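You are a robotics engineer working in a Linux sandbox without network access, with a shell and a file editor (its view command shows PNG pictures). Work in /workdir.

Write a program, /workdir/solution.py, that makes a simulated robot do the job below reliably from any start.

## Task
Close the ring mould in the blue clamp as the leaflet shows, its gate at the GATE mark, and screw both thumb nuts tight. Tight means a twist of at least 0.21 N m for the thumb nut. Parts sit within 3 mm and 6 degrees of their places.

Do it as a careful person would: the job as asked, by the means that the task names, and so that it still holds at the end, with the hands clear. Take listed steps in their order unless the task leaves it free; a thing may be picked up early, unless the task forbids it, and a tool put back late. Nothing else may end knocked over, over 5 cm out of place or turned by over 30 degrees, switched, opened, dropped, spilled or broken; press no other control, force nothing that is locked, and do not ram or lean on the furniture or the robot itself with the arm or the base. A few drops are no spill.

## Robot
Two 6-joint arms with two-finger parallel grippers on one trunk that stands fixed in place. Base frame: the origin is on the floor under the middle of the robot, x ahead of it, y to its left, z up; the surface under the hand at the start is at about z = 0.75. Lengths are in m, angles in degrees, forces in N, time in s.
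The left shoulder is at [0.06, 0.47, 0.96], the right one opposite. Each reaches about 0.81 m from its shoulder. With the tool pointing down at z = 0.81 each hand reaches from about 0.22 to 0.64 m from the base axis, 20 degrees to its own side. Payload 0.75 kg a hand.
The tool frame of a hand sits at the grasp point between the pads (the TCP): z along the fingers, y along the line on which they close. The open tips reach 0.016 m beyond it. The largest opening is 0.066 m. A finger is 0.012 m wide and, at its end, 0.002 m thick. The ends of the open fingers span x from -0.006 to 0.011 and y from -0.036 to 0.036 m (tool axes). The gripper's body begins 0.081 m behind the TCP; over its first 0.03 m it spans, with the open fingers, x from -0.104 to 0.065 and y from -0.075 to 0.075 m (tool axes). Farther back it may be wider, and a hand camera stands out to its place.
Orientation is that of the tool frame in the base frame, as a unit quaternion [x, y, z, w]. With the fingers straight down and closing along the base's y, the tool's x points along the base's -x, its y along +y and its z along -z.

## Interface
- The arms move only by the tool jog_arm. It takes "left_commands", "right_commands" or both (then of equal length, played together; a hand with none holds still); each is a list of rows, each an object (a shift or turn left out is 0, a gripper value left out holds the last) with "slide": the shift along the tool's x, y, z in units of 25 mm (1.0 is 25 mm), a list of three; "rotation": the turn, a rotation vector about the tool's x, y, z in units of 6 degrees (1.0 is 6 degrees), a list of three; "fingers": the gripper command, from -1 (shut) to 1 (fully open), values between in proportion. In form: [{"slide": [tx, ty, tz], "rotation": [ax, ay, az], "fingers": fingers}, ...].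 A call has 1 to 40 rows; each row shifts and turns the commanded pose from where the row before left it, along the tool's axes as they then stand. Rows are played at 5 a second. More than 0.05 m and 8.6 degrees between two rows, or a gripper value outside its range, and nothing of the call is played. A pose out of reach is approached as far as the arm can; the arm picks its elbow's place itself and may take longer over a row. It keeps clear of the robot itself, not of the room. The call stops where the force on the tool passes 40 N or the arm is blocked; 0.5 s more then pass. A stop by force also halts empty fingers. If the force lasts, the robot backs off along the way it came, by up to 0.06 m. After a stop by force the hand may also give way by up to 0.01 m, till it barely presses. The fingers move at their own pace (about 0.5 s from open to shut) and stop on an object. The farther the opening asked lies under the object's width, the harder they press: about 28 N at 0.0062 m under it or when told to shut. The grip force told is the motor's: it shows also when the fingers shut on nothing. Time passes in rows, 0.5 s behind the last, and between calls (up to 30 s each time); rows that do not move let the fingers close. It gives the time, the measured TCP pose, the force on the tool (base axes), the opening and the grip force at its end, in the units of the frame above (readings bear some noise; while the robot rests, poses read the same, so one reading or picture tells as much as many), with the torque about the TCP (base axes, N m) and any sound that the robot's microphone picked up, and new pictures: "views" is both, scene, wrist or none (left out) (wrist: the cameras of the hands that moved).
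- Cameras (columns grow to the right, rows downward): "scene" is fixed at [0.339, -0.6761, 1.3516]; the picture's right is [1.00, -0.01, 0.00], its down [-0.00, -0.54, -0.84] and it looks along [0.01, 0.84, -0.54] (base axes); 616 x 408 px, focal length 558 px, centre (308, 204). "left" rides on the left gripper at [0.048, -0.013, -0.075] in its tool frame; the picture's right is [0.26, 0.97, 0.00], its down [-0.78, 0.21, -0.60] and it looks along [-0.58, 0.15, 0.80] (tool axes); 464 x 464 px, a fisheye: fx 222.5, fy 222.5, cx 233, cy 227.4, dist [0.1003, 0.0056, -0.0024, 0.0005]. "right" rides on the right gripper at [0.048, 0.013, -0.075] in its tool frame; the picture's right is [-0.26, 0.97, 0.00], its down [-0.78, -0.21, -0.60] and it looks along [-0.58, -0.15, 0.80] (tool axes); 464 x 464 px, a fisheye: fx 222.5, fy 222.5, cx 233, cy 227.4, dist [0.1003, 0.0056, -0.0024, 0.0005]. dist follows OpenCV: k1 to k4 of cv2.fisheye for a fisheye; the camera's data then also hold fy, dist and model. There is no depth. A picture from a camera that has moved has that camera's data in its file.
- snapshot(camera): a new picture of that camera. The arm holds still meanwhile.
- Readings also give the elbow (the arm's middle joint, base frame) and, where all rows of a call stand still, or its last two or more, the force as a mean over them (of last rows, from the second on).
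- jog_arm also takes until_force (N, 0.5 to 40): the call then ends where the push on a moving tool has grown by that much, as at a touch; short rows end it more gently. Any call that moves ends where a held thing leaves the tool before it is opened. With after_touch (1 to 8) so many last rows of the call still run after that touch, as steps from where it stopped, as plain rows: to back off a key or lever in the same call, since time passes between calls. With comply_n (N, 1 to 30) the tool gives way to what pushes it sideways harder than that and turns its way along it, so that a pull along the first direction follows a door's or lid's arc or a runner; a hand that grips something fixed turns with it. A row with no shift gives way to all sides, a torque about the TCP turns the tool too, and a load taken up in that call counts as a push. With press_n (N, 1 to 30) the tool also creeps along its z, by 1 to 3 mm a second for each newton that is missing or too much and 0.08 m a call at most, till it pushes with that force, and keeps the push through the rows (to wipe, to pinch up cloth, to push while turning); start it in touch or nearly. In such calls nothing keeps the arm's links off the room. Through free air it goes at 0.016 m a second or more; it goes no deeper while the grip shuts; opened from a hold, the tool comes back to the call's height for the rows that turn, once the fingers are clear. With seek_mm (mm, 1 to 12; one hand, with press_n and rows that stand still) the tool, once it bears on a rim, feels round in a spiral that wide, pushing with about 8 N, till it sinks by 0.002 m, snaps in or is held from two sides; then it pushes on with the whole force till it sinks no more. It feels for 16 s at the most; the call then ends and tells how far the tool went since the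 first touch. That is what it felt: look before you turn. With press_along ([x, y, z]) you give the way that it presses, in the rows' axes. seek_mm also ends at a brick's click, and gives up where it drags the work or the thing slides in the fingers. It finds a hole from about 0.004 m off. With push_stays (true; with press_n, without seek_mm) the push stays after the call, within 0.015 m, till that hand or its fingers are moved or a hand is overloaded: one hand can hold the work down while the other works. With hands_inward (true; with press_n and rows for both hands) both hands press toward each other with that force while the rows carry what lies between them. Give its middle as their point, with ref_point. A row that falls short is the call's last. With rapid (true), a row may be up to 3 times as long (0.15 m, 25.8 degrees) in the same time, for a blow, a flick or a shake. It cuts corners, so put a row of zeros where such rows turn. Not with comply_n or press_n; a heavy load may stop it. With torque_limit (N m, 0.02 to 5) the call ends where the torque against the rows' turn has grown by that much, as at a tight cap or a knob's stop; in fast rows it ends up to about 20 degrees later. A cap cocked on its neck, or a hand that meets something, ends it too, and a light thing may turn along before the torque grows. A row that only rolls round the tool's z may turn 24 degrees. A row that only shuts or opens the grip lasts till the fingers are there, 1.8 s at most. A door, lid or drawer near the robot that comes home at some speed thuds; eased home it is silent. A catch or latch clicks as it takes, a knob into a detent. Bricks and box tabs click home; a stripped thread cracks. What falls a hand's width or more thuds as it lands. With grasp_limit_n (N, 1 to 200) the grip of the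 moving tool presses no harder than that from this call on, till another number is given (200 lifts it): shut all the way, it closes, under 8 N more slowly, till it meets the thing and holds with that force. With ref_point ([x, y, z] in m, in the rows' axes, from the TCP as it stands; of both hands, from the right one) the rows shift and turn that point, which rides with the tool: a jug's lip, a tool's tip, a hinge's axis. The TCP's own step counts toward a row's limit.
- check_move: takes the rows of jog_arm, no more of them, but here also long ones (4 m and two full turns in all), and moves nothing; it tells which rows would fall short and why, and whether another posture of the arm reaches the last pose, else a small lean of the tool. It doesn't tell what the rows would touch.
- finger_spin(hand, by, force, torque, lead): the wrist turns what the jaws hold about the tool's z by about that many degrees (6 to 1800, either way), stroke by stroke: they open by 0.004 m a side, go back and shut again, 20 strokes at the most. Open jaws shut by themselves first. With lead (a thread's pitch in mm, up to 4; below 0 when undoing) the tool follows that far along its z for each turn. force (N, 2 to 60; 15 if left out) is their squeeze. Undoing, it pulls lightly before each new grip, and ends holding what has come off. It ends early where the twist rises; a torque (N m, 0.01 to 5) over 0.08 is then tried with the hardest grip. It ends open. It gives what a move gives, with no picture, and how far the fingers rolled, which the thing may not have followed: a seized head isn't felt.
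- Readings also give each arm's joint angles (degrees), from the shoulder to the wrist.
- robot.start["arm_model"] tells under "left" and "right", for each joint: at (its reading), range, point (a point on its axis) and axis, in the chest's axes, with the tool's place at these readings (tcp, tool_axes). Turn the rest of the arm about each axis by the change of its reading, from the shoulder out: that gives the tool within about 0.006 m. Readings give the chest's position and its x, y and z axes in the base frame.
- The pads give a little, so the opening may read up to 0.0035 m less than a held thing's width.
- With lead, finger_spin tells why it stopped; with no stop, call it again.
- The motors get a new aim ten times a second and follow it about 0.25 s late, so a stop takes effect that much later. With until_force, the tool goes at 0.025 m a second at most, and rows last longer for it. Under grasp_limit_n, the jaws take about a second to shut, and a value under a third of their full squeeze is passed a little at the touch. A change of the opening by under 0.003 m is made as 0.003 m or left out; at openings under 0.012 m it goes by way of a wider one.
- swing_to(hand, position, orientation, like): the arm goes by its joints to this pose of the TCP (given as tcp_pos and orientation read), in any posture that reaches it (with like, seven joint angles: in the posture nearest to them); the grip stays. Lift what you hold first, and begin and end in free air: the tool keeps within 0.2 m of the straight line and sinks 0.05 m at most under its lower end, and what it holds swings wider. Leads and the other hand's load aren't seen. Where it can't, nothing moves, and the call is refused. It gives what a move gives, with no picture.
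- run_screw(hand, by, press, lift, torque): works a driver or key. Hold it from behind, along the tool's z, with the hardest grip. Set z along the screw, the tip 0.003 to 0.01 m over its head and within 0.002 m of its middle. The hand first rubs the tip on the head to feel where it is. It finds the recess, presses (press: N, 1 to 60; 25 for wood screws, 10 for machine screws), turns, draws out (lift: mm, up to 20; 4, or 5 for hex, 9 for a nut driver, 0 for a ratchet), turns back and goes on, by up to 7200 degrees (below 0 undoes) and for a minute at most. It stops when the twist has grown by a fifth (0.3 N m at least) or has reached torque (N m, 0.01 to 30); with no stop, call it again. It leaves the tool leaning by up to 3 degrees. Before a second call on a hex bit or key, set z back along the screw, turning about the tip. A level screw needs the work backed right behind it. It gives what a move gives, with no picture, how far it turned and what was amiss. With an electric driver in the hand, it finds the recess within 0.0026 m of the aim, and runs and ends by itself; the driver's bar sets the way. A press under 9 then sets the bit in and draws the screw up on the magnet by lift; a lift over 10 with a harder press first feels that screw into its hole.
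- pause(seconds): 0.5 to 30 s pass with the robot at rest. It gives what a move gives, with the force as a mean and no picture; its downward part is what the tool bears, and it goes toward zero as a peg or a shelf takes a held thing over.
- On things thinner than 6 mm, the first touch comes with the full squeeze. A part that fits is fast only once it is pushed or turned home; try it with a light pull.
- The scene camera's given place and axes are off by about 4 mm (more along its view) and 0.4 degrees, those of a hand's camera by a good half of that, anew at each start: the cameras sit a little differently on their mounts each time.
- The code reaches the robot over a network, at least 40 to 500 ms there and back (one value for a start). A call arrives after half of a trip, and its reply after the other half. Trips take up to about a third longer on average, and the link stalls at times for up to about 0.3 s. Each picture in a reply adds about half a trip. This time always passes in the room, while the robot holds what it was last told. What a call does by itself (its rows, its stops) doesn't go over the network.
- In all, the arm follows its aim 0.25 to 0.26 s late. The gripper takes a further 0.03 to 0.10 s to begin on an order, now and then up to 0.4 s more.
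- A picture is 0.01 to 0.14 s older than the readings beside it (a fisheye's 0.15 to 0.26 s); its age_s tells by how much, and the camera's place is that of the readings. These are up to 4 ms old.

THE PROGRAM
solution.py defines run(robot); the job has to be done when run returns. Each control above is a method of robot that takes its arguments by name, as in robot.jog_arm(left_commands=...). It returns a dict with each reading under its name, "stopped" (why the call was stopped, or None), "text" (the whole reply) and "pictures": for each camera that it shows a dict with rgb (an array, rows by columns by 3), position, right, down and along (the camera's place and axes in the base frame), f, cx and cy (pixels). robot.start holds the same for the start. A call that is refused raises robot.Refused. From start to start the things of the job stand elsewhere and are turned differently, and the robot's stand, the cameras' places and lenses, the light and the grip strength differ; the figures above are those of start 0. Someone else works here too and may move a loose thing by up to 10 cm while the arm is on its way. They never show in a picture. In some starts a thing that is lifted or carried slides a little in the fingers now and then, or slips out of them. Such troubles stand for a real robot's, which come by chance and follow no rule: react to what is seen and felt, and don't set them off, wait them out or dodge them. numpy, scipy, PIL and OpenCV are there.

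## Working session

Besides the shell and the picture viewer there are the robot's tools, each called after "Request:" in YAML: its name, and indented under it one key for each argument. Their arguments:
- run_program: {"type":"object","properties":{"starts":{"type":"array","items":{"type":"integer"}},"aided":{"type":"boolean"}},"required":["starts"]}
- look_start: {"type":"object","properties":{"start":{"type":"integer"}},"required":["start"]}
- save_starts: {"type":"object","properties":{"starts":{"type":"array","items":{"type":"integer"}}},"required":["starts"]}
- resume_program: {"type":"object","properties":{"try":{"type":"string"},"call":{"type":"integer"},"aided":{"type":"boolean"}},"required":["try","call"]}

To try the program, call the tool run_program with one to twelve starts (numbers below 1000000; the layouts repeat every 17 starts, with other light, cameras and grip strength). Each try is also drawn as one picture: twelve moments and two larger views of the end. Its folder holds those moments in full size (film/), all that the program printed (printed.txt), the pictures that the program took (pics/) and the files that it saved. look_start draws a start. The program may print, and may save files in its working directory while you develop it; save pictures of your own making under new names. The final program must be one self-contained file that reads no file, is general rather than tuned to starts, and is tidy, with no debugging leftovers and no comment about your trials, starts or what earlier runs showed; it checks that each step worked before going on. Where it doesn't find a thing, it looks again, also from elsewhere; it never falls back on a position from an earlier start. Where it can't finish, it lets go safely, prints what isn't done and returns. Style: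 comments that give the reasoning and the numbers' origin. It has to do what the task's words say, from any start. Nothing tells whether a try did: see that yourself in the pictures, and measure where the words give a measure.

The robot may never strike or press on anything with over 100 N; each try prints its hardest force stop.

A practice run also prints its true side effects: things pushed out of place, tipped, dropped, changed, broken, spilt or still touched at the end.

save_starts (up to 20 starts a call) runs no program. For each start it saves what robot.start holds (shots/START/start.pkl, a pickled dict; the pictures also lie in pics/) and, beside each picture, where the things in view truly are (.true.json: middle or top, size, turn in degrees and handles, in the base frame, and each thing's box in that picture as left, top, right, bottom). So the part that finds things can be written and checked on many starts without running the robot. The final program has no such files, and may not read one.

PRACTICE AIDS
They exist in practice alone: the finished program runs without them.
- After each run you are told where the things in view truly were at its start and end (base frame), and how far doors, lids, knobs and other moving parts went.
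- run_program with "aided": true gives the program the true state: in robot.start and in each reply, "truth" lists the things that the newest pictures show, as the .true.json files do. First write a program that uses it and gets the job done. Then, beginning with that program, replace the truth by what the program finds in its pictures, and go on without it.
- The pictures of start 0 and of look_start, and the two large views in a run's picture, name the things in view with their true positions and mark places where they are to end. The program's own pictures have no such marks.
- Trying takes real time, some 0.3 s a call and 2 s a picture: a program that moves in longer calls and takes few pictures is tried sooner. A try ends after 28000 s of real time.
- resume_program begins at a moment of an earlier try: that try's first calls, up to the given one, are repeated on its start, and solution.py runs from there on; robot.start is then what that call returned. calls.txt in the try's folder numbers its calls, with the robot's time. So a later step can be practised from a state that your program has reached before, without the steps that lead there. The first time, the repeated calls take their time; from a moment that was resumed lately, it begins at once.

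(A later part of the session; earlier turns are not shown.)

```bash
cd /workdir; cat dev/src/10_geometry.py dev/src/20_parts.py
```

```text
"""Close the ring mould in its clamp and tighten both thumb nuts."""
import itertools
from types import SimpleNamespace

import cv2
import numpy as np
from numpy.linalg import inv, norm
from scipy.optimize import least_squares
from scipy.spatial import ConvexHull, cKDTree
from scipy.spatial.transform import Rotation

MM = 1e-3
DEG = np.pi / 180
TABLE = 0.75
X, Y, Z = np.eye(3)


class Trouble(Exception):
    """A step did not work; the text says what was seen or felt."""


# ---------------------------------------------------------------- poses

def frame(position=(0, 0, 0), rotation=(0, 0, 0)):
    """A 4 x 4 pose from a position and a rotation vector or matrix."""
    pose = np.eye(4)
    rotation = np.asarray(rotation, float)
    pose[:3, :3] = rotation if rotation.ndim == 2 else cv2.Rodrigues(rotation)[0]
    pose[:3, 3] = position
    return pose


def turn(axis, angle):
    return frame(rotation=axis * angle)


def carry(pose, points):
    return np.asarray(points) @ pose[:3, :3].T + pose[:3, 3]


def rotvec(pose):
    return Rotation.from_matrix(pose[:3, :3]).as_rotvec()


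def raised(pose, height):
    return frame(Z * height) @ pose


def yaw_of(pose):
    return np.arctan2(pose[1, 0], pose[0, 0])


def level(pose):
    """The same place and heading, without any tilt."""
    return frame(pose[:3, 3], Z * yaw_of(pose))


def tilt_of(pose):
    return np.arccos(min(pose[2, 2], 1.0))


def apart(a, b):
    """Horizontal distance between two poses."""
    return norm((a - b)[:2, 3])


def ring(count):
    angle = (np.arange(count) + 0.5) * 2 * np.pi / count
    return np.c_[np.cos(angle), np.sin(angle), 0 * angle]


def between(a, b, step):
    count = max(2, int(norm(b - a) / step))
    return a + (np.arange(count)[:, None] + 0.5) / count * (b - a)


# ---------------------------------------------------------------- shapes
# Sizes are given in mm. edges() yields what an eye sees of a shape, as
# (points, direction along the edge, direction into the shape, is silhouette).

class Box:
    def __init__(self, length, width, z0, z1):
        self.low = np.array([-length / 2, -width / 2, z0]) * MM
        self.high = np.array([length / 2, width / 2, z1]) * MM
        self.top = z1 * MM

    def edges(self, eye, step):
        ends = self.low, self.high
        for a, i, j in itertools.product(range(3), (0, 1), (0, 1)):
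            b, c = (a + 1) % 3, (a + 2) % 3
            faces = [(eye[k] - ends[e][k]) * (2 * e - 1) > 0 for k, e in ((b, i), (c, j))]
            if any(faces):
                line = np.array(ends)
                line[:, b], line[:, c] = ends[i][b], ends[j][c]
                inward = np.zeros(3)
                inward[b], inward[c] = 1 - 2 * i, 1 - 2 * j
                yield between(*line, step), np.eye(3)[a], inward, not all(faces)

    def hides(self, eye, points, skin):
        """Which points lie behind the shape, once it is shrunk by `skin`."""
        ray = points - eye
        ray[abs(ray) < 1e-9] = 1e-9
        t = np.stack([(self.low + skin - eye) / ray, (self.high - skin - eye) / ray])
        enter, leave = t.min(0).max(1), t.max(0).min(1)
        return (enter < leave) & (enter < 1) & (leave > 0)

    def outside(self, points):
        """Distance from the footprint, below 0 within it."""
        over = abs(points[..., :2]) - self.high[:2]
        return norm(np.maximum(over, 0), axis=-1) + np.minimum(over.max(-1), 0)

    def surface(self):
        axes = [np.linspace(a, b, 2 + int((b - a) / (5 * MM))) for a, b in zip(self.low, self.high)]
        return np.array(list(itertools.product(axes[0], axes[1], axes[2][[0, -1]])))


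class Rod:
    def __init__(self, diameter, z0, z1, x=0, y=0, chamfer=0):
        self.radius, self.chamfer, self.top = diameter / 2 * MM, chamfer * MM, z1 * MM
        self.ends = np.array([z0 + chamfer, z1 - chamfer]) * MM  # of the straight flank
        self.centre = np.array([x, y, 0]) * MM

    def edges(self, eye, step):
        out = ring(max(12, int(2 * np.pi * self.radius / step)))
        eye = eye - self.centre
        near = out @ eye > self.radius
        for z, side in zip(self.ends, (-1, 1)):
            face = (eye[2] - z) * side > self.chamfer
            # On the near side of a chamfer only the edge of the end face stands out; on the far side both blur into one.
            cut = self.chamfer * face
            for arc, cut, silhouette in ((out[near], cut, not face or cut > 0), (out[~near & face], cut / 2, True)):
                yield self.centre + (self.radius - cut) * arc + (z + side * cut) * Z, np.cross(Z, arc), -arc - side * Z, silhouette
        if norm(eye[:2]) > 1.05 * self.radius:
            for side in (-1, 1):
                angle = np.arctan2(eye[1], eye[0]) + side * np.arccos(self.radius / norm(eye[:2]))
                flank = np.array([np.cos(angle), np.sin(angle), 0])
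                yield self.centre + self.radius * flank + between(*np.outer(self.ends, Z), step), Z, -flank, True

    def hides(self, eye, points, skin):
        ray, eye = points - eye, eye - self.centre
        ray[abs(ray) < 1e-9] = 1e-9
        a, b = (ray[:, :2] ** 2).sum(1), ray[:, :2] @ eye[:2]
        root = np.sqrt(np.maximum(b * b - a * (eye[:2] @ eye[:2] - (self.radius - skin) ** 2), 0))
        t = (self.ends + [skin, -skin] - eye[2])[:, None] / ray[:, 2]
        enter, leave = np.maximum((-b - root) / a, t.min(0)), np.minimum((root - b) / a, t.max(0))
        return (enter < leave) & (enter < 1) & (leave > 0)

    def outside(self, points):
        return norm((points - self.centre)[..., :2], axis=-1) - self.radius

    def surface(self):
        heights = np.linspace(*self.ends, 2 + int(np.ptp(self.ends) / (8 * MM)))
        return np.vstack([self.centre + self.radius * ring(12) + z * Z for z in heights])


class Rim:
    """The mouth of a hole in an upper face."""

    def __init__(self, diameter, z, x=0, y=0):
        self.radius, self.centre = diameter / 2 * MM, np.array([x, y, z]) * MM

    def edges(self, eye, step):
        if eye[2] > self.centre[2]:
            out = ring(max(12, int(2 * np.pi * self.radius / step)))
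            yield self.centre + self.radius * out, np.cross(Z, out), out, False


class Line:
    """A straight stretch of silhouette, with a point on its solid side."""

    def __init__(self, a, b, inside):
        self.a, self.b, self.inside = a, b, inside

    def edges(self, eye, step):
        yield between(self.a, self.b, step), self.b - self.a, self.inside - self.a, True


# ---------------------------------------------------------------- the things
# All sizes were measured on the parts, in pictures rectified with a calibrated camera.
# A part's origin is the middle of its underside; the gate end of the clamp and halves is -y.

class Part:
    def __init__(self, name, solids, lines=(), hue=None, turns=1, mark=(), pinch=0):
        self.name, self.solids, self.lines, self.hue = name, list(solids), list(lines), hue
        self.turns = turns  # how many headings look alike
        self.mark = np.array(mark, float) * MM  # spots (x, y) that stand out on its face and tell the gate end
        self.pinch = pinch * MM  # the height of the fingertips over the underside, when it is held
        self.pose = None  # in the base frame, while it is known
        self.floor = TABLE  # the height of its underside, while it rests
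        self.base = None  # the part that it rests on, and goes along with
        if solids:
            self.round = isinstance(solids[0], Rod)
            self.clouds = [solid.surface() for solid in solids]
            self.height = solids[0].top
            self.radius = norm(self.clouds[0][:, :2], axis=1).max()
            self.width = 2 * (self.radius if self.round else solids[0].high[:2].min())


ROUND = 24
STUDS = (-55, 55)
PIN_HOLES = (-14, -25), (14, -25)
CORE_HOLE = 0, 12


def make_parts():
    def twice(*args, **more):
        return [Part(*args, **more), Part(*args, **more)]

    pegs = [Rod(6, 14, 21, i * x, j * y) for x, y in ((27.5, 29.5), (19, 40)) for i in (-1, 1) for j in (-1, 1)]
    return SimpleNamespace(
        clamp=Part("clamp", [Box(140, 110, 0, 14)] + [Rod(8, 14, 76, x) for x in STUDS] + pegs, hue="blue",
                   mark=list(itertools.product(range(-11, 12), (-50, -48.5, -47)))),
        pink=Part("pink half", [Box(48, 73, 0, 16)],
                  [Rim(8.5, 16, *hole) for hole in PIN_HOLES] + [Rim(24.3, 16, *CORE_HOLE)], "pink",
                  mark=PIN_HOLES, pinch=8),
        yellow=Part("yellow half", [Box(48, 73, 0, 16)], hue="yellow", mark=[(0, -24), (-1, -22), (1, -22)], pinch=6),
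        plate=Part("pressure plate", [Box(140, 48, 0, 8)], [Rim(9.3, 8, x) for x in STUDS], "steel", 2,
                   mark=[(x, 0) for x in STUDS], pinch=2.5),
        rest=Part("plate rest", [Box(82, 60, 0, 12)]),
        board=Part("fittings board", [Box(120, 130, 0, 12)], hue="wood", turns=2),
        core=Part("brass core", [Rod(18, 0, 20, chamfer=1)], hue="brass", turns=ROUND, pinch=13),
        pins=twice("locating pin", [Rod(8, 0, 20, chamfer=1)], hue="steel", turns=ROUND, pinch=13),
        spacers=twice("spacer", [Rod(20, 0, 10)], [Rim(9.4, 10)], "black", ROUND, pinch=3.5),
        nuts=twice("thumb nut", [Rod(30, 6, 16, chamfer=0.8), Rod(16, 0, 6)], [Rim(8.6, 16)], "brass", ROUND, pinch=8))


# One finger, in tool axes (mm), y counted outward from its pad; triangulated from the hand cameras.
TIP_FRONT, TIP_BACK = np.array([8.04, 0.22, 16.38]) * MM, np.array([-1.38, 0.06, 16.07]) * MM
HEEL, KNUCKLE = np.array([-24.46, 6.49, -48.22]) * MM, np.array([19.63, 24.35, -37.82]) * MM
TIP_THICKNESS = 2.43 * MM * Y
TIPS = np.array([3.3, 0, 16.2]) * MM  # midway between the ends of the two pads
FINGER = [np.array([TIP_FRONT, TIP_BACK, TIP_FRONT + TIP_THICKNESS, TIP_BACK + TIP_THICKNESS,
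                    HEEL, KNUCKLE, HEEL + 19 * MM * Y, KNUCKLE - 19 * MM * Y]),
          np.array([(17.3 + 9.4 * c, y, -48.5 + 9.4 * s) for c, s, _ in ring(12) for y in (6.5, 28.3)]) * MM,
          np.array(list(itertools.product((-24, 20), (6.5, 30), (-50, -81)))) * MM]
FINGER_PLANES = [ConvexHull(hull).equations for hull in FINGER]
BODY = np.array(list(itertools.product((-104, 65), (-75, 75), (-81, -140)))) * MM  # from the task's figures
FULL_OPENING = 66 * MM
PAD_GIVE = 1.5 * MM  # how much less than a hard thing's width the opening reads


def on_finger(points, side, opening):
    return (points + opening / 2 * Y) * [1, side, 1]


def behind_fingers(eye, points, opening):
    """Which points (in the tool) a finger hides from the eye."""
    hidden = np.zeros(len(points), bool)
    for side, planes in itertools.product((-1, 1), FINGER_PLANES):
        start, end = ((p * [1, side, 1] - opening / 2 * Y) @ planes[:, :3].T + planes[:, 3] for p in (eye, points))
        t = start / (start - end + 1e-12)
        hidden |= np.where(end < start, t, 0).max(1) < np.where(end > start, t, 1).min(1).clip(max=1)
    return hidden


def finger_edges(opening):
    """The stretches of both fingers' outline that stand out against the table."""
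    stretches = ((TIP_FRONT, TIP_BACK, 0.2, 0.8), (TIP_BACK, HEEL, 0.05, 0.9),
                 (TIP_FRONT + TIP_THICKNESS, KNUCKLE, 0.05, 0.7))
    inside = np.array([4, 8, -20]) * MM
    return Part("fingers", [], [Line(*on_finger(np.array([a + s * (b - a), a + t * (b - a), inside]), side, opening))
                                for side in (-1, 1) for a, b, s, t in stretches], "black")
```

```bash
cd /workdir; cat dev/src/30_vision.py
```

```text
# ---------------------------------------------------------------- seeing

class View:
    """A picture of a hand camera; `eye` is the camera's pose, `mount` its pose in the tool."""

    def __init__(self, picture, tool, mount, opening, held=None):
        self.picture, self.tool, self.opening, self.held, self.hues = picture, tool, opening, held, {}
        self.set_mount(mount)
        # The grey table fills most of every picture and serves as the white point.
        rgb = picture["rgb"].astype(np.float32)
        soft = cv2.GaussianBlur(rgb, (0, 0), 1)
        grey = (self.free > 0) & (np.ptp(soft, axis=2) < 0.25 * soft.max(2)) & (soft.max(2) > 50)
        self.rgb = rgb / np.median(soft[grey] if grey.any() else soft[self.free > 0], axis=0)
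        r, g, b = np.moveaxis(self.rgb, 2, 0)
        self.tones = np.dstack([(r + g + b) / 3, r - g, (r + g) / 2 - b])

    def set_mount(self, mount):
        """Place the camera, and mask the fingers and the dark rim of the fisheye."""
        self.mount, self.eye = mount, self.tool @ mount
        row, column = np.indices(self.picture["rgb"].shape[:2])
        free = ((np.hypot(column - self.picture["cx"], row - self.picture["cy"]) < 255) & (row < 400)).astype(np.uint8)
        self.lens_area = free.copy()
        share = np.linspace(0, 1, 7)[:, None, None, None]
        for side, hull in itertools.product((-1, 1), FINGER):
            filled = (hull[:, None] * share + hull[None] * (1 - share)).reshape(-1, 3)
            pixels = self.project(carry(self.tool, on_finger(filled, side, self.opening)))
            cv2.fillConvexPoly(free, cv2.convexHull(np.round(pixels).astype(np.int32)), 0)
        self.free = cv2.erode(free, np.ones((5, 5), np.uint8), borderValue=0)

    def project(self, points):
        picture, p = self.picture, carry(inv(self.eye), points)
        off_axis = np.hypot(p[..., 0], p[..., 1]) + 1e-12
        angle = np.arctan2(off_axis, p[..., 2])
        scale = angle * np.polyval([*picture["dist"][::-1], 1], np.minimum(angle, 1.6) ** 2) / off_axis
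        # The camera's data count from the pixels' corners, arrays from their middles.
        return p[..., :2] * scale[..., None] * [picture["f"], picture["fy"]] + [picture["cx"] - 0.5, picture["cy"] - 0.5]

    def hue(self, name):
        """How much each pixel looks like that material, from 0 to 1."""
        if not self.hues:
            soft = cv2.GaussianBlur(self.rgb, (0, 0), 0.8)
            r, g, b = np.moveaxis(soft / (soft.sum(2, keepdims=True) + 0.1), 2, 0)
            light = soft.mean(2)
            self.hues = {"blue": ramp(b - r, 0.05, 0.15),
                         "pink": ramp(r - g, 0.05, 0.11) * ramp(b - g, -0.05, -0.01),
                         "yellow": ramp(g - b, 0.12, 0.2),
                         "brass": ramp(g - b, 0.06, 0.12),
                         "wood": ramp(g - b, 0.03, 0.07) * ramp(r - b, 0.04, 0.1),
                         "steel": ramp(np.ptp([r, g, b], axis=0), 0.14, 0.07) * ramp(light, 0.3, 0.5),
                         "black": ramp(light, 0.95, 0.55)}
        return self.hues[name]


def ramp(value, none, full):
    return np.clip((value - none) / (full - none), 0, 1)


def sample(image, pixels, mode=cv2.INTER_LINEAR):
    flat = pixels.ndim == 2
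    pixels = (pixels[None] if flat else pixels).astype(np.float32)
    values = cv2.remap(image, pixels[..., 0], pixels[..., 1], mode)
    return values[0] if flat else values


def outline(view, part, pose, others):
    """Points on the part's visible edges: in space, in the picture, and their outward normals there."""
    eye = carry(inv(pose), view.eye[:3, 3])
    step = 2.5 * norm(eye) / view.picture["f"]
    edges = [edge for shape in part.solids[:1] + part.lines for edge in shape.edges(eye, step)]
    local, along, inward = (np.vstack([np.broadcast_to(e[k], e[0].shape) for e in edges]) for k in range(3))
    number = np.concatenate([np.full(len(e[0]), i) for i, e in enumerate(edges)])
    silhouette = np.array([e[3] for e in edges])[number]
    points = carry(pose, local)
    pixels = view.project(points)
    free = view.lens_area if part is view.held or not part.solids else view.free
    seen = sample(free, pixels, cv2.INTER_NEAREST) > 0
    if part is view.held:
        seen &= ~behind_fingers(view.mount[:3, 3], carry(inv(view.tool), points), view.opening)
    share = seen[silhouette].mean()
    # A thing doesn't hide its own edges, nor what rests on it where the two poses are a little off.
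    for other, its_pose, skin in [(part, pose, 0.2 * MM)] + [(o, o.pose, 1.2 * MM) for o in others if o is not part]:
        if apart(its_pose, pose) < 0.2:
            back = inv(its_pose)
            for solid in other.solids:
                seen &= ~solid.hides(carry(back, view.eye[:3, 3]), carry(back, points), skin)
    normals = (view.project(carry(pose, local + along * 1e-4)) - pixels) @ [[0, 1], [-1, 0]]
    normals /= norm(normals, axis=1, keepdims=True) + 1e-12
    normals[((view.project(carry(pose, local + inward * 1e-4)) - pixels) * normals).sum(1) > 0] *= -1
    o = SimpleNamespace(points=points[seen], pixels=pixels[seen], normals=normals[seen], free=free,
                        silhouette=silhouette[seen], share=share, sharp=np.ones(seen.sum(), bool))
    # Two parallel edges less than 3 px apart blur into one, which lies at neither.
    i, j = cKDTree(o.pixels).query_pairs(4, output_type="ndarray").T
    merged = ((number[seen][i] != number[seen][j]) & (o.silhouette[i] | o.silhouette[j])
              & (abs((o.normals[i] * o.normals[j]).sum(1)) > 0.7)
              & (abs(((o.pixels[i] - o.pixels[j]) * o.normals[i]).sum(1)) < 3)
              & (norm(o.points[i] - o.points[j], axis=1) > 2 * step))
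    o.sharp[i[merged]] = o.sharp[j[merged]] = False
    return o


def find_edges(view, o, reach, hue):
    """All edges within `reach` px along each outline point's normal: their offsets, and a merit of 0 to 1."""
    offsets = np.arange(-reach - 1.5, reach + 1.51, 0.5)
    pixels = o.pixels[:, None] + o.normals[:, None] * offsets[:, None]
    along = (o.normals @ [[0, 1], [-1, 0]])[:, None]
    profile = sum(sample(view.tones, pixels + k * along, cv2.INTER_CUBIC) for k in (-1, 0, 1)) / 3
    contrast = norm(profile[:, 4:] - profile[:, :-4], axis=2)
    before, here, after = contrast[:, :-2], contrast[:, 1:-1], contrast[:, 2:]
    peak = (here >= before) & (here > after) & (sample(o.free, pixels[:, 3:-3], cv2.INTER_NEAREST) > 0)
    shift = np.clip(0.25 * (before - after) / np.minimum(before - 2 * here + after, -1e-6), -0.25, 0.25)
    merit = peak * ramp(here, 0.04, 0.2)  # grain alone makes contrasts of up to 0.04
    if hue not in ("steel", "brass"):  # bare metal mirrors what is around it; other colours end at the silhouette
        inside, outside = (sample(view.hue(hue), pixels[:, 3:-3] + k * o.normals[:, None]) for k in (-2, 2.5))
        merit *= np.where(o.silhouette[:, None], 0.08 + 0.92 * ramp(inside - outside, 0, 0.6), 1)
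    return offsets[3:-3] + shift, merit


def moved(pose, pivot, change):
    """`pose` after a shift and turn given in the axes of `pivot`, about its origin."""
    return pivot @ frame(change[:3], change[3:]) @ inv(pivot) @ pose


def slopes(view, o, pivot):
    """How far each outline point moves along its normal (px) for each of the six changes."""
    shift = np.stack([((view.project(o.points + axis * 1e-5) - o.pixels) * o.normals).sum(1) / 1e-5
                      for axis in pivot[:3, :3].T], 1)
    return np.c_[shift, np.cross(carry(inv(pivot), o.points), shift)]


def fit(sights, pose, pivot, doubt, others, reaches):
    """Fit a part's edges to pictures; `sights` are (view, part) pairs that share the pose.

    `doubt` holds the prior's standard deviations (3 in mm, 3 in degrees) in the axes of `pivot`.
    Edges are sought within each of `reaches` (px) in turn. The result has the pose, its
    information matrix, the `share` of the silhouette that is in the picture, the part of that which
    has an edge within a pixel (`match`), and a `score` over all edges to rank fits by.
    """
    change = np.zeros(6)
    prior = np.diag(1 / (np.array(doubt) * np.repeat([MM, DEG], 3)) ** 2)
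    for reach in reaches:
        outlines = [(view, part, outline(view, part, moved(pose, pivot, change), others)) for view, part in sights]
        if min(len(o.points) for _, _, o in outlines) < 6:
            return SimpleNamespace(pose=pose, share=0, match=0, score=0)
        slope, offset, merit, silhouette, sharp = map(np.concatenate, zip(*[
            (slopes(view, o, pivot), *find_edges(view, o, reach, part.hue), o.silhouette, o.sharp)
            for view, part, o in outlines]))
        step = np.zeros(6)
        for scale in reach * np.array([1, 0.7, 0.5, 0.5, 0.35, 0.35]):  # stray edges lose their say by degrees
            miss = offset - (slope @ step)[:, None]
            trust = merit / (1 + (miss / scale) ** 2) ** 2 * (silhouette | (reach < 4))[:, None]
            # An edge is good to half a pixel, two that have merged to a pixel and a half.
            trust /= np.maximum(trust.sum(1, keepdims=True), 1) * np.where(sharp, 0.5, 1.5)[:, None] ** 2
            information = slope.T @ (slope * trust.sum(1)[:, None])
            step = np.linalg.solve(information + prior, slope.T @ (trust * offset).sum(1) - prior @ change)
        change = change + step
    close = ((merit > 0.05) & (abs(miss) < np.where(sharp, 1, 2)[:, None])).any(1)
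    return SimpleNamespace(pose=moved(pose, pivot, change), change=change, information=information,
                           share=outlines[0][2].share, match=(close & silhouette).sum() / max(silhouette.sum(), 1),
                           score=(np.sqrt(merit) / (1 + (miss / 0.7) ** 2)).max(1).mean())


def best_fit(view, part, guesses, doubt, others, pivot=None):
    """The best of a wide and a narrow fit from each guess: the wide one may slip onto a stronger edge nearby."""
    return max((fit([(view, part)], pose, pose if pivot is None else pivot, doubt, others, reaches)
                for pose in guesses for reaches in ((3, 2, 2) if part.round else (7, 5, 4, 3, 2, 2), (2, 2))),
               key=lambda found: found.score)


def edge_field(image, faint):
    """Edge directions as doubled angles (complex), of length 1 where the contrast is well over `faint`."""
    slope = cv2.Sobel(image, cv2.CV_32F, 1, 0) / 8 + 1j * cv2.Sobel(image, cv2.CV_32F, 0, 1) / 8
    return (slope ** 2).sum(2) / ((abs(slope) ** 2).sum(2) + faint ** 2)


def search(view, part, floor, centre, radius, yaw=None, count=3):
    """The likeliest poses of an upright part whose underside is at height `floor`, best first.

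    The picture is mapped onto the plane of the part's upper face. There the face has its true
    size and form, and is found by correlation with its outline and its colour.
    """
    cell = 1 * MM if part.round else 2 * MM
    def grid(half):
        steps = np.arange(-int(half / cell), int(half / cell) + 1) * cell
        return np.dstack([*np.meshgrid(steps, steps), np.zeros((len(steps),) * 2)])

    def correlate(image, kernel):
        return cv2.filter2D(image.astype(np.float32), -1, kernel.astype(np.float32), borderType=cv2.BORDER_CONSTANT)

    plane = grid(radius + part.radius + 4 * cell)
    pixels = view.project(plane + [centre[0], centre[1], floor + part.height])
    seen = sample(view.free, pixels, cv2.INTER_NEAREST)
    field = edge_field(sample(view.tones, pixels), 0.03) * cv2.erode(seen, np.ones((3, 3), np.uint8))
    colour = sample(view.hue(part.hue), pixels) * seen
    yaws = [yaw or 0] if part.round else np.arange(0, 180, 3) * DEG if yaw is None else yaw + np.arange(-8, 9, 2) * DEG
    scores = []
    for angle in yaws:
        distance = part.solids[0].outside(carry(turn(Z, -angle), grid(part.radius + 3 * cell)))
        rows, columns = np.gradient(distance, cell)
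        border = np.exp(-0.5 * (distance / (0.8 * cell)) ** 2)
        border, face = border / border.sum(), (distance < 0) / (distance < 0).sum()
        normal = (columns + 1j * rows) ** 2 * border
        edges = correlate(field.real, normal.real) + correlate(field.imag, normal.imag)
        scores.append(edges / np.maximum(correlate(seen, border), 0.6)
                      * correlate(colour, face) / np.maximum(correlate(seen, face), 0.5))
    best, heading = np.max(scores, 0) * (norm(plane, axis=2) <= radius), np.argmax(scores, 0)
    found = []
    for _ in range(count):
        at = np.unravel_index(best.argmax(), best.shape)
        found.append((best[at], frame(plane[at] + [centre[0], centre[1], floor], Z * yaws[heading[at]])))
        best[norm(plane - plane[at], axis=2) < max(part.radius / 3, 5 * MM)] = 0
    return found


def read_mark(view, part, pose):
    """The pose with the part's mark at the right end, and whether the mark is plain to see."""
    def light(spots, pose):
        pixels = view.project(carry(pose, np.c_[spots, np.full(len(spots), part.height)]))
        seen = sample(view.free, pixels, cv2.INTER_NEAREST) > 0
        return np.log(sample(view.tones, pixels)[seen, 0] + 0.05) if seen.mean() > 0.6 else np.array([np.nan])

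    if not len(part.mark):
        return pose, True
    face = np.median(light(part.solids[0].surface()[:, :2] * 0.9, pose))
    other = pose @ turn(Z, np.pi)
    here, there = (abs(light(part.mark, way).mean() - face) for way in (pose, other))
    return pose if here >= there else other, (abs(here - there) if part.turns == 1 else here) > 0.15
```

```bash
cd /workdir; cat dev/src/40_arm.py dev/src/50_plan.py
```

```text
# ---------------------------------------------------------------- the arms
# Joints: waist, shoulder, elbow, forearm roll, wrist pitch, wrist roll; all 0 with the arm stretched upward.

JOINT_AXES = Z, Y, Y, Z, Y, Z
# The arm model's ranges with a reserve; the elbow also keeps off its straight position.
LOWEST = np.array([-160, -60, 14, -120, 15, -165]) * DEG
HIGHEST = np.array([160, 79, 150, 120, 120, 165]) * DEG
# How far a motor's aim leads its joint when that begins to slide: some 70 % of the measured
# values, since too much makes a correction overshoot and too little only takes another step.
FRICTION = np.array([0.24, 0.6, 0.36, 0.02, 0.08, 0.14]) * DEG
STIFFNESS = np.array([80, 80, 80, 20, 20, 5.0])  # N m per radian, from lag against force reading


class Arm:
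    """One arm. Poses are those of the true tool: the readings, corrected by an offset for each joint."""

    def __init__(self, robot, side):
        self.robot, self.side = robot, side
        model = robot.start["arm_model"][side]
        point = np.array(model["point"])
        self.shoulder = point[1] + robot.start["chest position"]
        self.links = norm(point[3] - point[1]), norm(point[5] - point[3]), norm(model["tcp"] - point[5])
        self.offset, self.calibrated = np.zeros(6), False
        self.bias = np.zeros(6)  # the lead of the aims that a load takes up
        self.held = self.grip = None  # the part in the fingers, and its pose in the tool
        self.read(robot.start)
        self.aim = self.joints.copy()
        picture = robot.start["pictures"][side]
        axes = Rotation.from_matrix(np.c_[picture["right"], picture["down"], picture["along"]]).as_matrix()
        self.mount = inv(self.tool) @ frame(picture["position"], axes)

    def forward(self, joints, jacobian=False):
        pose, axes, origins = frame(self.shoulder), [], []
        upper, lower, hand = self.links
        for angle, axis, length in zip(joints, JOINT_AXES, (0, upper, lower, 0, hand, 0)):
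            axes.append(pose[:3, :3] @ axis)
            origins.append(pose[:3, 3])
            pose = pose @ turn(axis, angle) @ frame(Z * length)
        return np.cross(axes, pose[:3, 3] - np.array(origins)).T if jacobian else pose

    def inverse(self, pose):
        """Joint angles with the elbow up; the elbow is straight where the pose is out of reach."""
        upper, lower, hand = self.links
        wrist = pose[:3, 3] - hand * pose[:3, 2] - self.shoulder
        waist = np.arctan2(wrist[1], wrist[0])
        elbow = np.arccos(np.clip((wrist @ wrist - upper ** 2 - lower ** 2) / (2 * upper * lower), -1, 1))
        shoulder = np.arccos(wrist[2] / norm(wrist)) - np.arctan2(lower * np.sin(elbow), upper + lower * np.cos(elbow))
        r = turn(Y, -shoulder - elbow) @ turn(Z, -waist) @ pose
        return np.array([waist, shoulder, elbow, np.arctan2(r[1, 2], r[0, 2]),
                         np.arccos(np.clip(r[2, 2], -1, 1)), np.arctan2(r[2, 1], -r[2, 0])])

    def joints_for(self, tool):
        return self.inverse(tool) - self.offset

    def reserve(self, tool):
        """The least angle that any joint has left to its limit at this pose."""
        joints = self.joints_for(tool)
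        return np.minimum(joints - LOWEST, HIGHEST - joints).min()

    def read(self, reply):
        self.reply = reply
        self.opening = reply[self.side + "_opening"]
        self.joints = self.inverse(frame(reply[self.side + "_tcp_pos"],
                                         Rotation.from_quat(reply[self.side + "_orientation"]).as_matrix()))
        self.tool = self.forward(self.joints + self.offset)
        if self.held:
            self.held.pose = self.tool @ self.grip

    def jog(self, rows, **options):
        self.read(self.robot.jog_arm(**{self.side + "_commands": rows}, **options))
        stopped = self.reply["stopped"]
        if stopped or "out of reach" in self.reply["text"]:
            self.aim = self.joints.copy()  # the robot has dropped the pose it was told
        if self.held and self.opening < self.held.width - 5 * MM:
            part, self.held = self.held, None
            raise Trouble(f"the {part.name} has left the fingers")
        if stopped:
            raise Trouble(f"the {self.side} arm was stopped: {stopped}")

    def play(self, aims):
        """Send the motors through these aims, a row for each unless that is over a row's limits."""
        rows, last = [], self.aim
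        for aim in aims:
            step = inv(self.forward(last)) @ self.forward(aim)
            count = int(max(norm(step[:3, 3]) / 0.04, norm(rotvec(step)) / (7.5 * DEG))) + 1
            poses = [self.forward(joints) for joints in np.linspace(last, aim, count + 1)]
            for a, b in zip(poses, poses[1:]):
                step = inv(a) @ b
                rows.append({"slide": (step[:3, 3] / 0.025).tolist(), "rotation": (rotvec(step) / (6 * DEG)).tolist()})
            last = aim
        self.aim = last
        for first in range(0, len(rows), 40):
            self.jog(rows[first:first + 40])

    def follow(self, path, force=None):
        """Lead the joints along `path`, each aim ahead by its friction; `force` is to act on the work.

        In free air (no force given) any lag beyond the friction is put down to the load.
        """
        lead = np.clip(self.aim - self.joints - self.bias, -FRICTION, FRICTION)
        push = 0 if force is None else self.forward(self.joints, True).T @ force / STIFFNESS
        aims, last = [], self.joints
        for joints in path:
            lead = np.clip(lead + 12 * (joints - last), -FRICTION, FRICTION)
            aims.append(joints + self.bias + lead + push)
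            last = joints
        if len(aims) == 1:
            # The robot passes over changes of under a millimetre, so a small one goes by way of
            # a detour that stays within the shoulder's friction and moves nothing.
            aims.insert(0, aims[0] - np.eye(6)[1] * np.copysign(0.4 * DEG, lead[1]))
        self.play(aims)
        if force is None:
            lag = self.aim - self.joints - self.bias
            self.bias += lag - np.clip(lag, -FRICTION, FRICTION)

    def swing(self, tool):
        """Go by the joints, starting and ending gently."""
        goal = self.joints_for(tool)
        length = max(norm((tool - self.tool)[:3, 3]) / 0.025, abs(goal - self.joints).max() / (5 * DEG))
        share = (1 - np.cos(np.linspace(0, np.pi, int(length) + 3)[1:, None])) / 2
        self.follow(self.joints + share * (goal - self.joints))

    def line(self, tool, step=8 * MM, force=None):
        """Go straight to a pose whose orientation is about the present one."""
        if norm(rotvec(tool @ inv(self.tool))) > 12 * DEG or self.reserve(tool) < -2 * DEG:
            raise Trouble(f"the {self.side} arm can't go straight to where it is needed")
        shift = (self.tool - tool)[:3, 3]
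        left = np.linspace(1, 0, int(norm(shift) / step) + 2)[1:]
        self.follow([self.joints_for(frame(share * shift) @ tool) for share in left], force)

    def settle(self, tool, point=TIPS, across=0.4 * MM, height=1 * MM):
        """Bring `point` (in the tool) to where it lies at the pose `tool`; tell whether it got there."""
        for _ in range(8):
            error = carry(tool, point) - carry(self.tool, point)
            twist = norm(rotvec(tool @ inv(self.tool)))
            if norm(error[:2]) < across and abs(error[2]) < height and twist < 1 * DEG:
                return True
            if norm(error[:2]) < 1.5 * MM and abs(error[2]) < height and twist < 0.7 * DEG:
                # The wrist has next to no friction: it takes up the last millimetre, at a lean of 0.3 degrees.
                lever = self.tool[:3, :3] @ (point + Z * self.links[2])
                lean = frame(rotation=np.cross(Z, error) / lever[2])
                wrist = frame(carry(self.tool, -Z * self.links[2]))
                self.follow([self.joints_for(wrist @ lean @ inv(wrist) @ self.tool)])
            else:
                self.line(tool)
        return False

    def relax(self):
        """Take all push off the work."""
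        self.play([self.joints + self.bias])

    def fingers(self, opening):
        self.jog([{"fingers": float(np.clip(2 * opening / FULL_OPENING - 1, -1, 1))}, {}])

    def look(self):
        self.jog([{}], views="wrist")
        return View(self.reply["pictures"][self.side], self.tool, self.mount, self.opening, self.held)


# ---------------------------------------------------------------- choosing grasps

DOWN = frame(rotation=np.diag([-1.0, 1.0, -1.0]))  # fingers down; the camera is on the side of -x
BODY_PLANES = ConvexHull(BODY).equations
ROOM_TO_GRASP, ROOM_TO_RELEASE = 12 * MM, 6 * MM  # how much wider than the part the fingers open
LIFT = 0.1  # the highest that a part is carried over the table: 24 mm over the studs


def hand_gaps(tool, opening, obstacles):
    """The gap between the hand and the table, and between the hand and each solid near it."""
    corners = carry(tool, np.vstack([on_finger(np.vstack(FINGER), side, opening) for side in (-1, 1)] + [BODY]))
    gaps = [corners[:, 2].min() - TABLE]
    for part in obstacles:
        if apart(part.pose, tool) < part.radius + 0.17:
            local, to_tool = carry(inv(part.pose), corners), inv(tool) @ part.pose
            for solid, cloud in zip(part.solids, part.clouds):
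                gap = np.maximum(solid.outside(local), local[:, 2] - solid.top).min()
                points = carry(to_tool, cloud)
                folded = np.c_[points[:, 0], abs(points[:, 1]) - opening / 2, points[:, 2]]
                for where, planes in [(points, BODY_PLANES)] + [(folded, planes) for planes in FINGER_PLANES]:
                    gap = min(gap, (where @ planes[:, :3].T + planes[:, 3]).max(1).min())
                gaps.append(gap)
    return np.array(gaps)


def strain(arm, tool, rise):
    """How awkward a pose is for the arm, from which it also has to go up by `rise`; inf if it can't."""
    high = raised(tool, rise)
    if min(arm.reserve(tool), arm.reserve(high)) < 0:
        return np.inf
    joints = arm.joints_for(high)
    return (max(0, 42 * DEG - joints[2]) / (20 * DEG)) ** 2 + 0.1 * (joints[5] / (90 * DEG)) ** 2


def easiest(arm, choices, opening, obstacles, rise):
    """Of (cost, tool pose, anything) choices the cheapest, counting strain and nearness to obstacles."""
    best = (np.inf, None, None)
    rated = [(cost + strain(arm, tool, rise), tool, extra) for cost, tool, extra in choices]
    for cost, tool, extra in sorted(rated, key=lambda choice: choice[0]):
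        if cost >= best[0]:
            break
        gaps = hand_gaps(tool, opening, obstacles)
        cost += 3 * np.exp(-gaps / (2 * MM)).sum() if gaps.min() > -0.5 * MM else np.inf
        if cost < best[0]:
            best = cost, tool, extra
    return best


def likenesses(part, pose):
    return [pose @ turn(Z, 2 * np.pi * k / part.turns) for k in range(part.turns)]


def holds(part, upright):
    """The ways to hold a part, as (cost, pose of the tool in the part).

    Leaning about the line of closing leaves the pads flat on the part, and each 10 degrees
    of it add some 30 mm to the arm's reach.
    """
    if part.round:
        headings, shifts = [0], [0]
    else:
        across = 0 if part.solids[0].high[0] > part.solids[0].high[1] else np.pi / 2
        headings, shifts = across + np.arange(2 // part.turns) * np.pi, (-20, -10, 0, 10, 20)
    if upright:  # on the axis that the wrist rolls about
        yield 0, frame(Z * part.pinch) @ DOWN @ frame(-TIPS * Z)
        return
    for heading, shift, lean in itertools.product(headings, shifts, (-20, -10, 0, 10, 20, 30, 40)):
        corner = (TIP_FRONT - TIPS)[0] * abs(np.sin(lean * DEG))
        tips = frame([shift * MM, 0, part.pinch + corner]) @ turn(Y, -lean * DEG) @ DOWN
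        yield (lean / 22) ** 2 + (shift / 18) ** 2, turn(Z, heading) @ tips @ frame(-TIPS)


def ways_to_take(part, pose, hold):
    """Choices for easiest(). A box may be taken a little askew: the closing pads set it square."""
    tips = frame(carry(hold, TIPS))
    across = hold[:3, 1]
    skews = [(0, 0)] if part.turns != 2 else itertools.product((0, -10, 10), (0, -6, 6))
    for (skew, roll), likeness in itertools.product(skews, likenesses(part, pose)):
        askew = turn(Z, skew * DEG) @ turn(np.cross(across, Z), roll * DEG)
        yield (skew / 8) ** 2 + (roll / 4) ** 2, likeness @ tips @ askew @ inv(tips) @ hold, likeness


def plan_move(arm, part, source, goals, obstacles, upright=False):
    """The cheapest way for one arm to take the part from the pose `source` to one of `goals`."""
    best = SimpleNamespace(cost=np.inf)
    for cost, hold in sorted(holds(part, upright), key=lambda way: way[0]):
        if cost >= best.cost:
            break
        taking, tool, likeness = easiest(arm, ways_to_take(part, source, hold), part.width + ROOM_TO_GRASP, obstacles, 0.05)
        if cost + taking < best.cost:
            putting, _, goal = best_way_to_put(arm, part, hold, goals, obstacles)
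            if cost + taking + putting < best.cost:
                best = SimpleNamespace(cost=cost + taking + putting, arm=arm, tool=tool, source=likeness, goal=goal)
    return best


def best_way_to_put(arm, part, hold, goals, obstacles):
    """The result of easiest() for a part that is held so; its last item is the pose that the part gets."""
    choices = [(0, pose @ hold, pose) for goal in goals for pose in likenesses(part, goal)]
    return easiest(arm, choices, part.width + ROOM_TO_RELEASE, obstacles, TABLE + LIFT - goals[0][2, 3])


def viewpoint(arm, target, distance, roll=0, lean=0, sideways=0):
    """A pose that shows `target` in the upper half of the picture, where no finger is; angles in degrees.

    The outward lean is changed as far as the arm needs.
    """
    outward = turn(Z, np.arctan2(*(target - arm.shoulder)[1::-1]))
    in_tool = arm.mount[:3, 3] * [1, 0, 1] + carry(turn(Y, -6 * DEG), distance * Z)
    for more in sorted(range(-30, 80, 3), key=abs):
        attitude = outward @ turn(X, sideways * DEG) @ turn(Y, -(lean + more) * DEG) @ turn(Z, roll * DEG) @ DOWN
        tool = frame(target) @ attitude @ frame(-in_tool)
        if arm.reserve(tool) > 0 and arm.joints_for(tool)[2] > 30 * DEG:
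            return tool
    raise Trouble("a place is too far away to be looked at")
```

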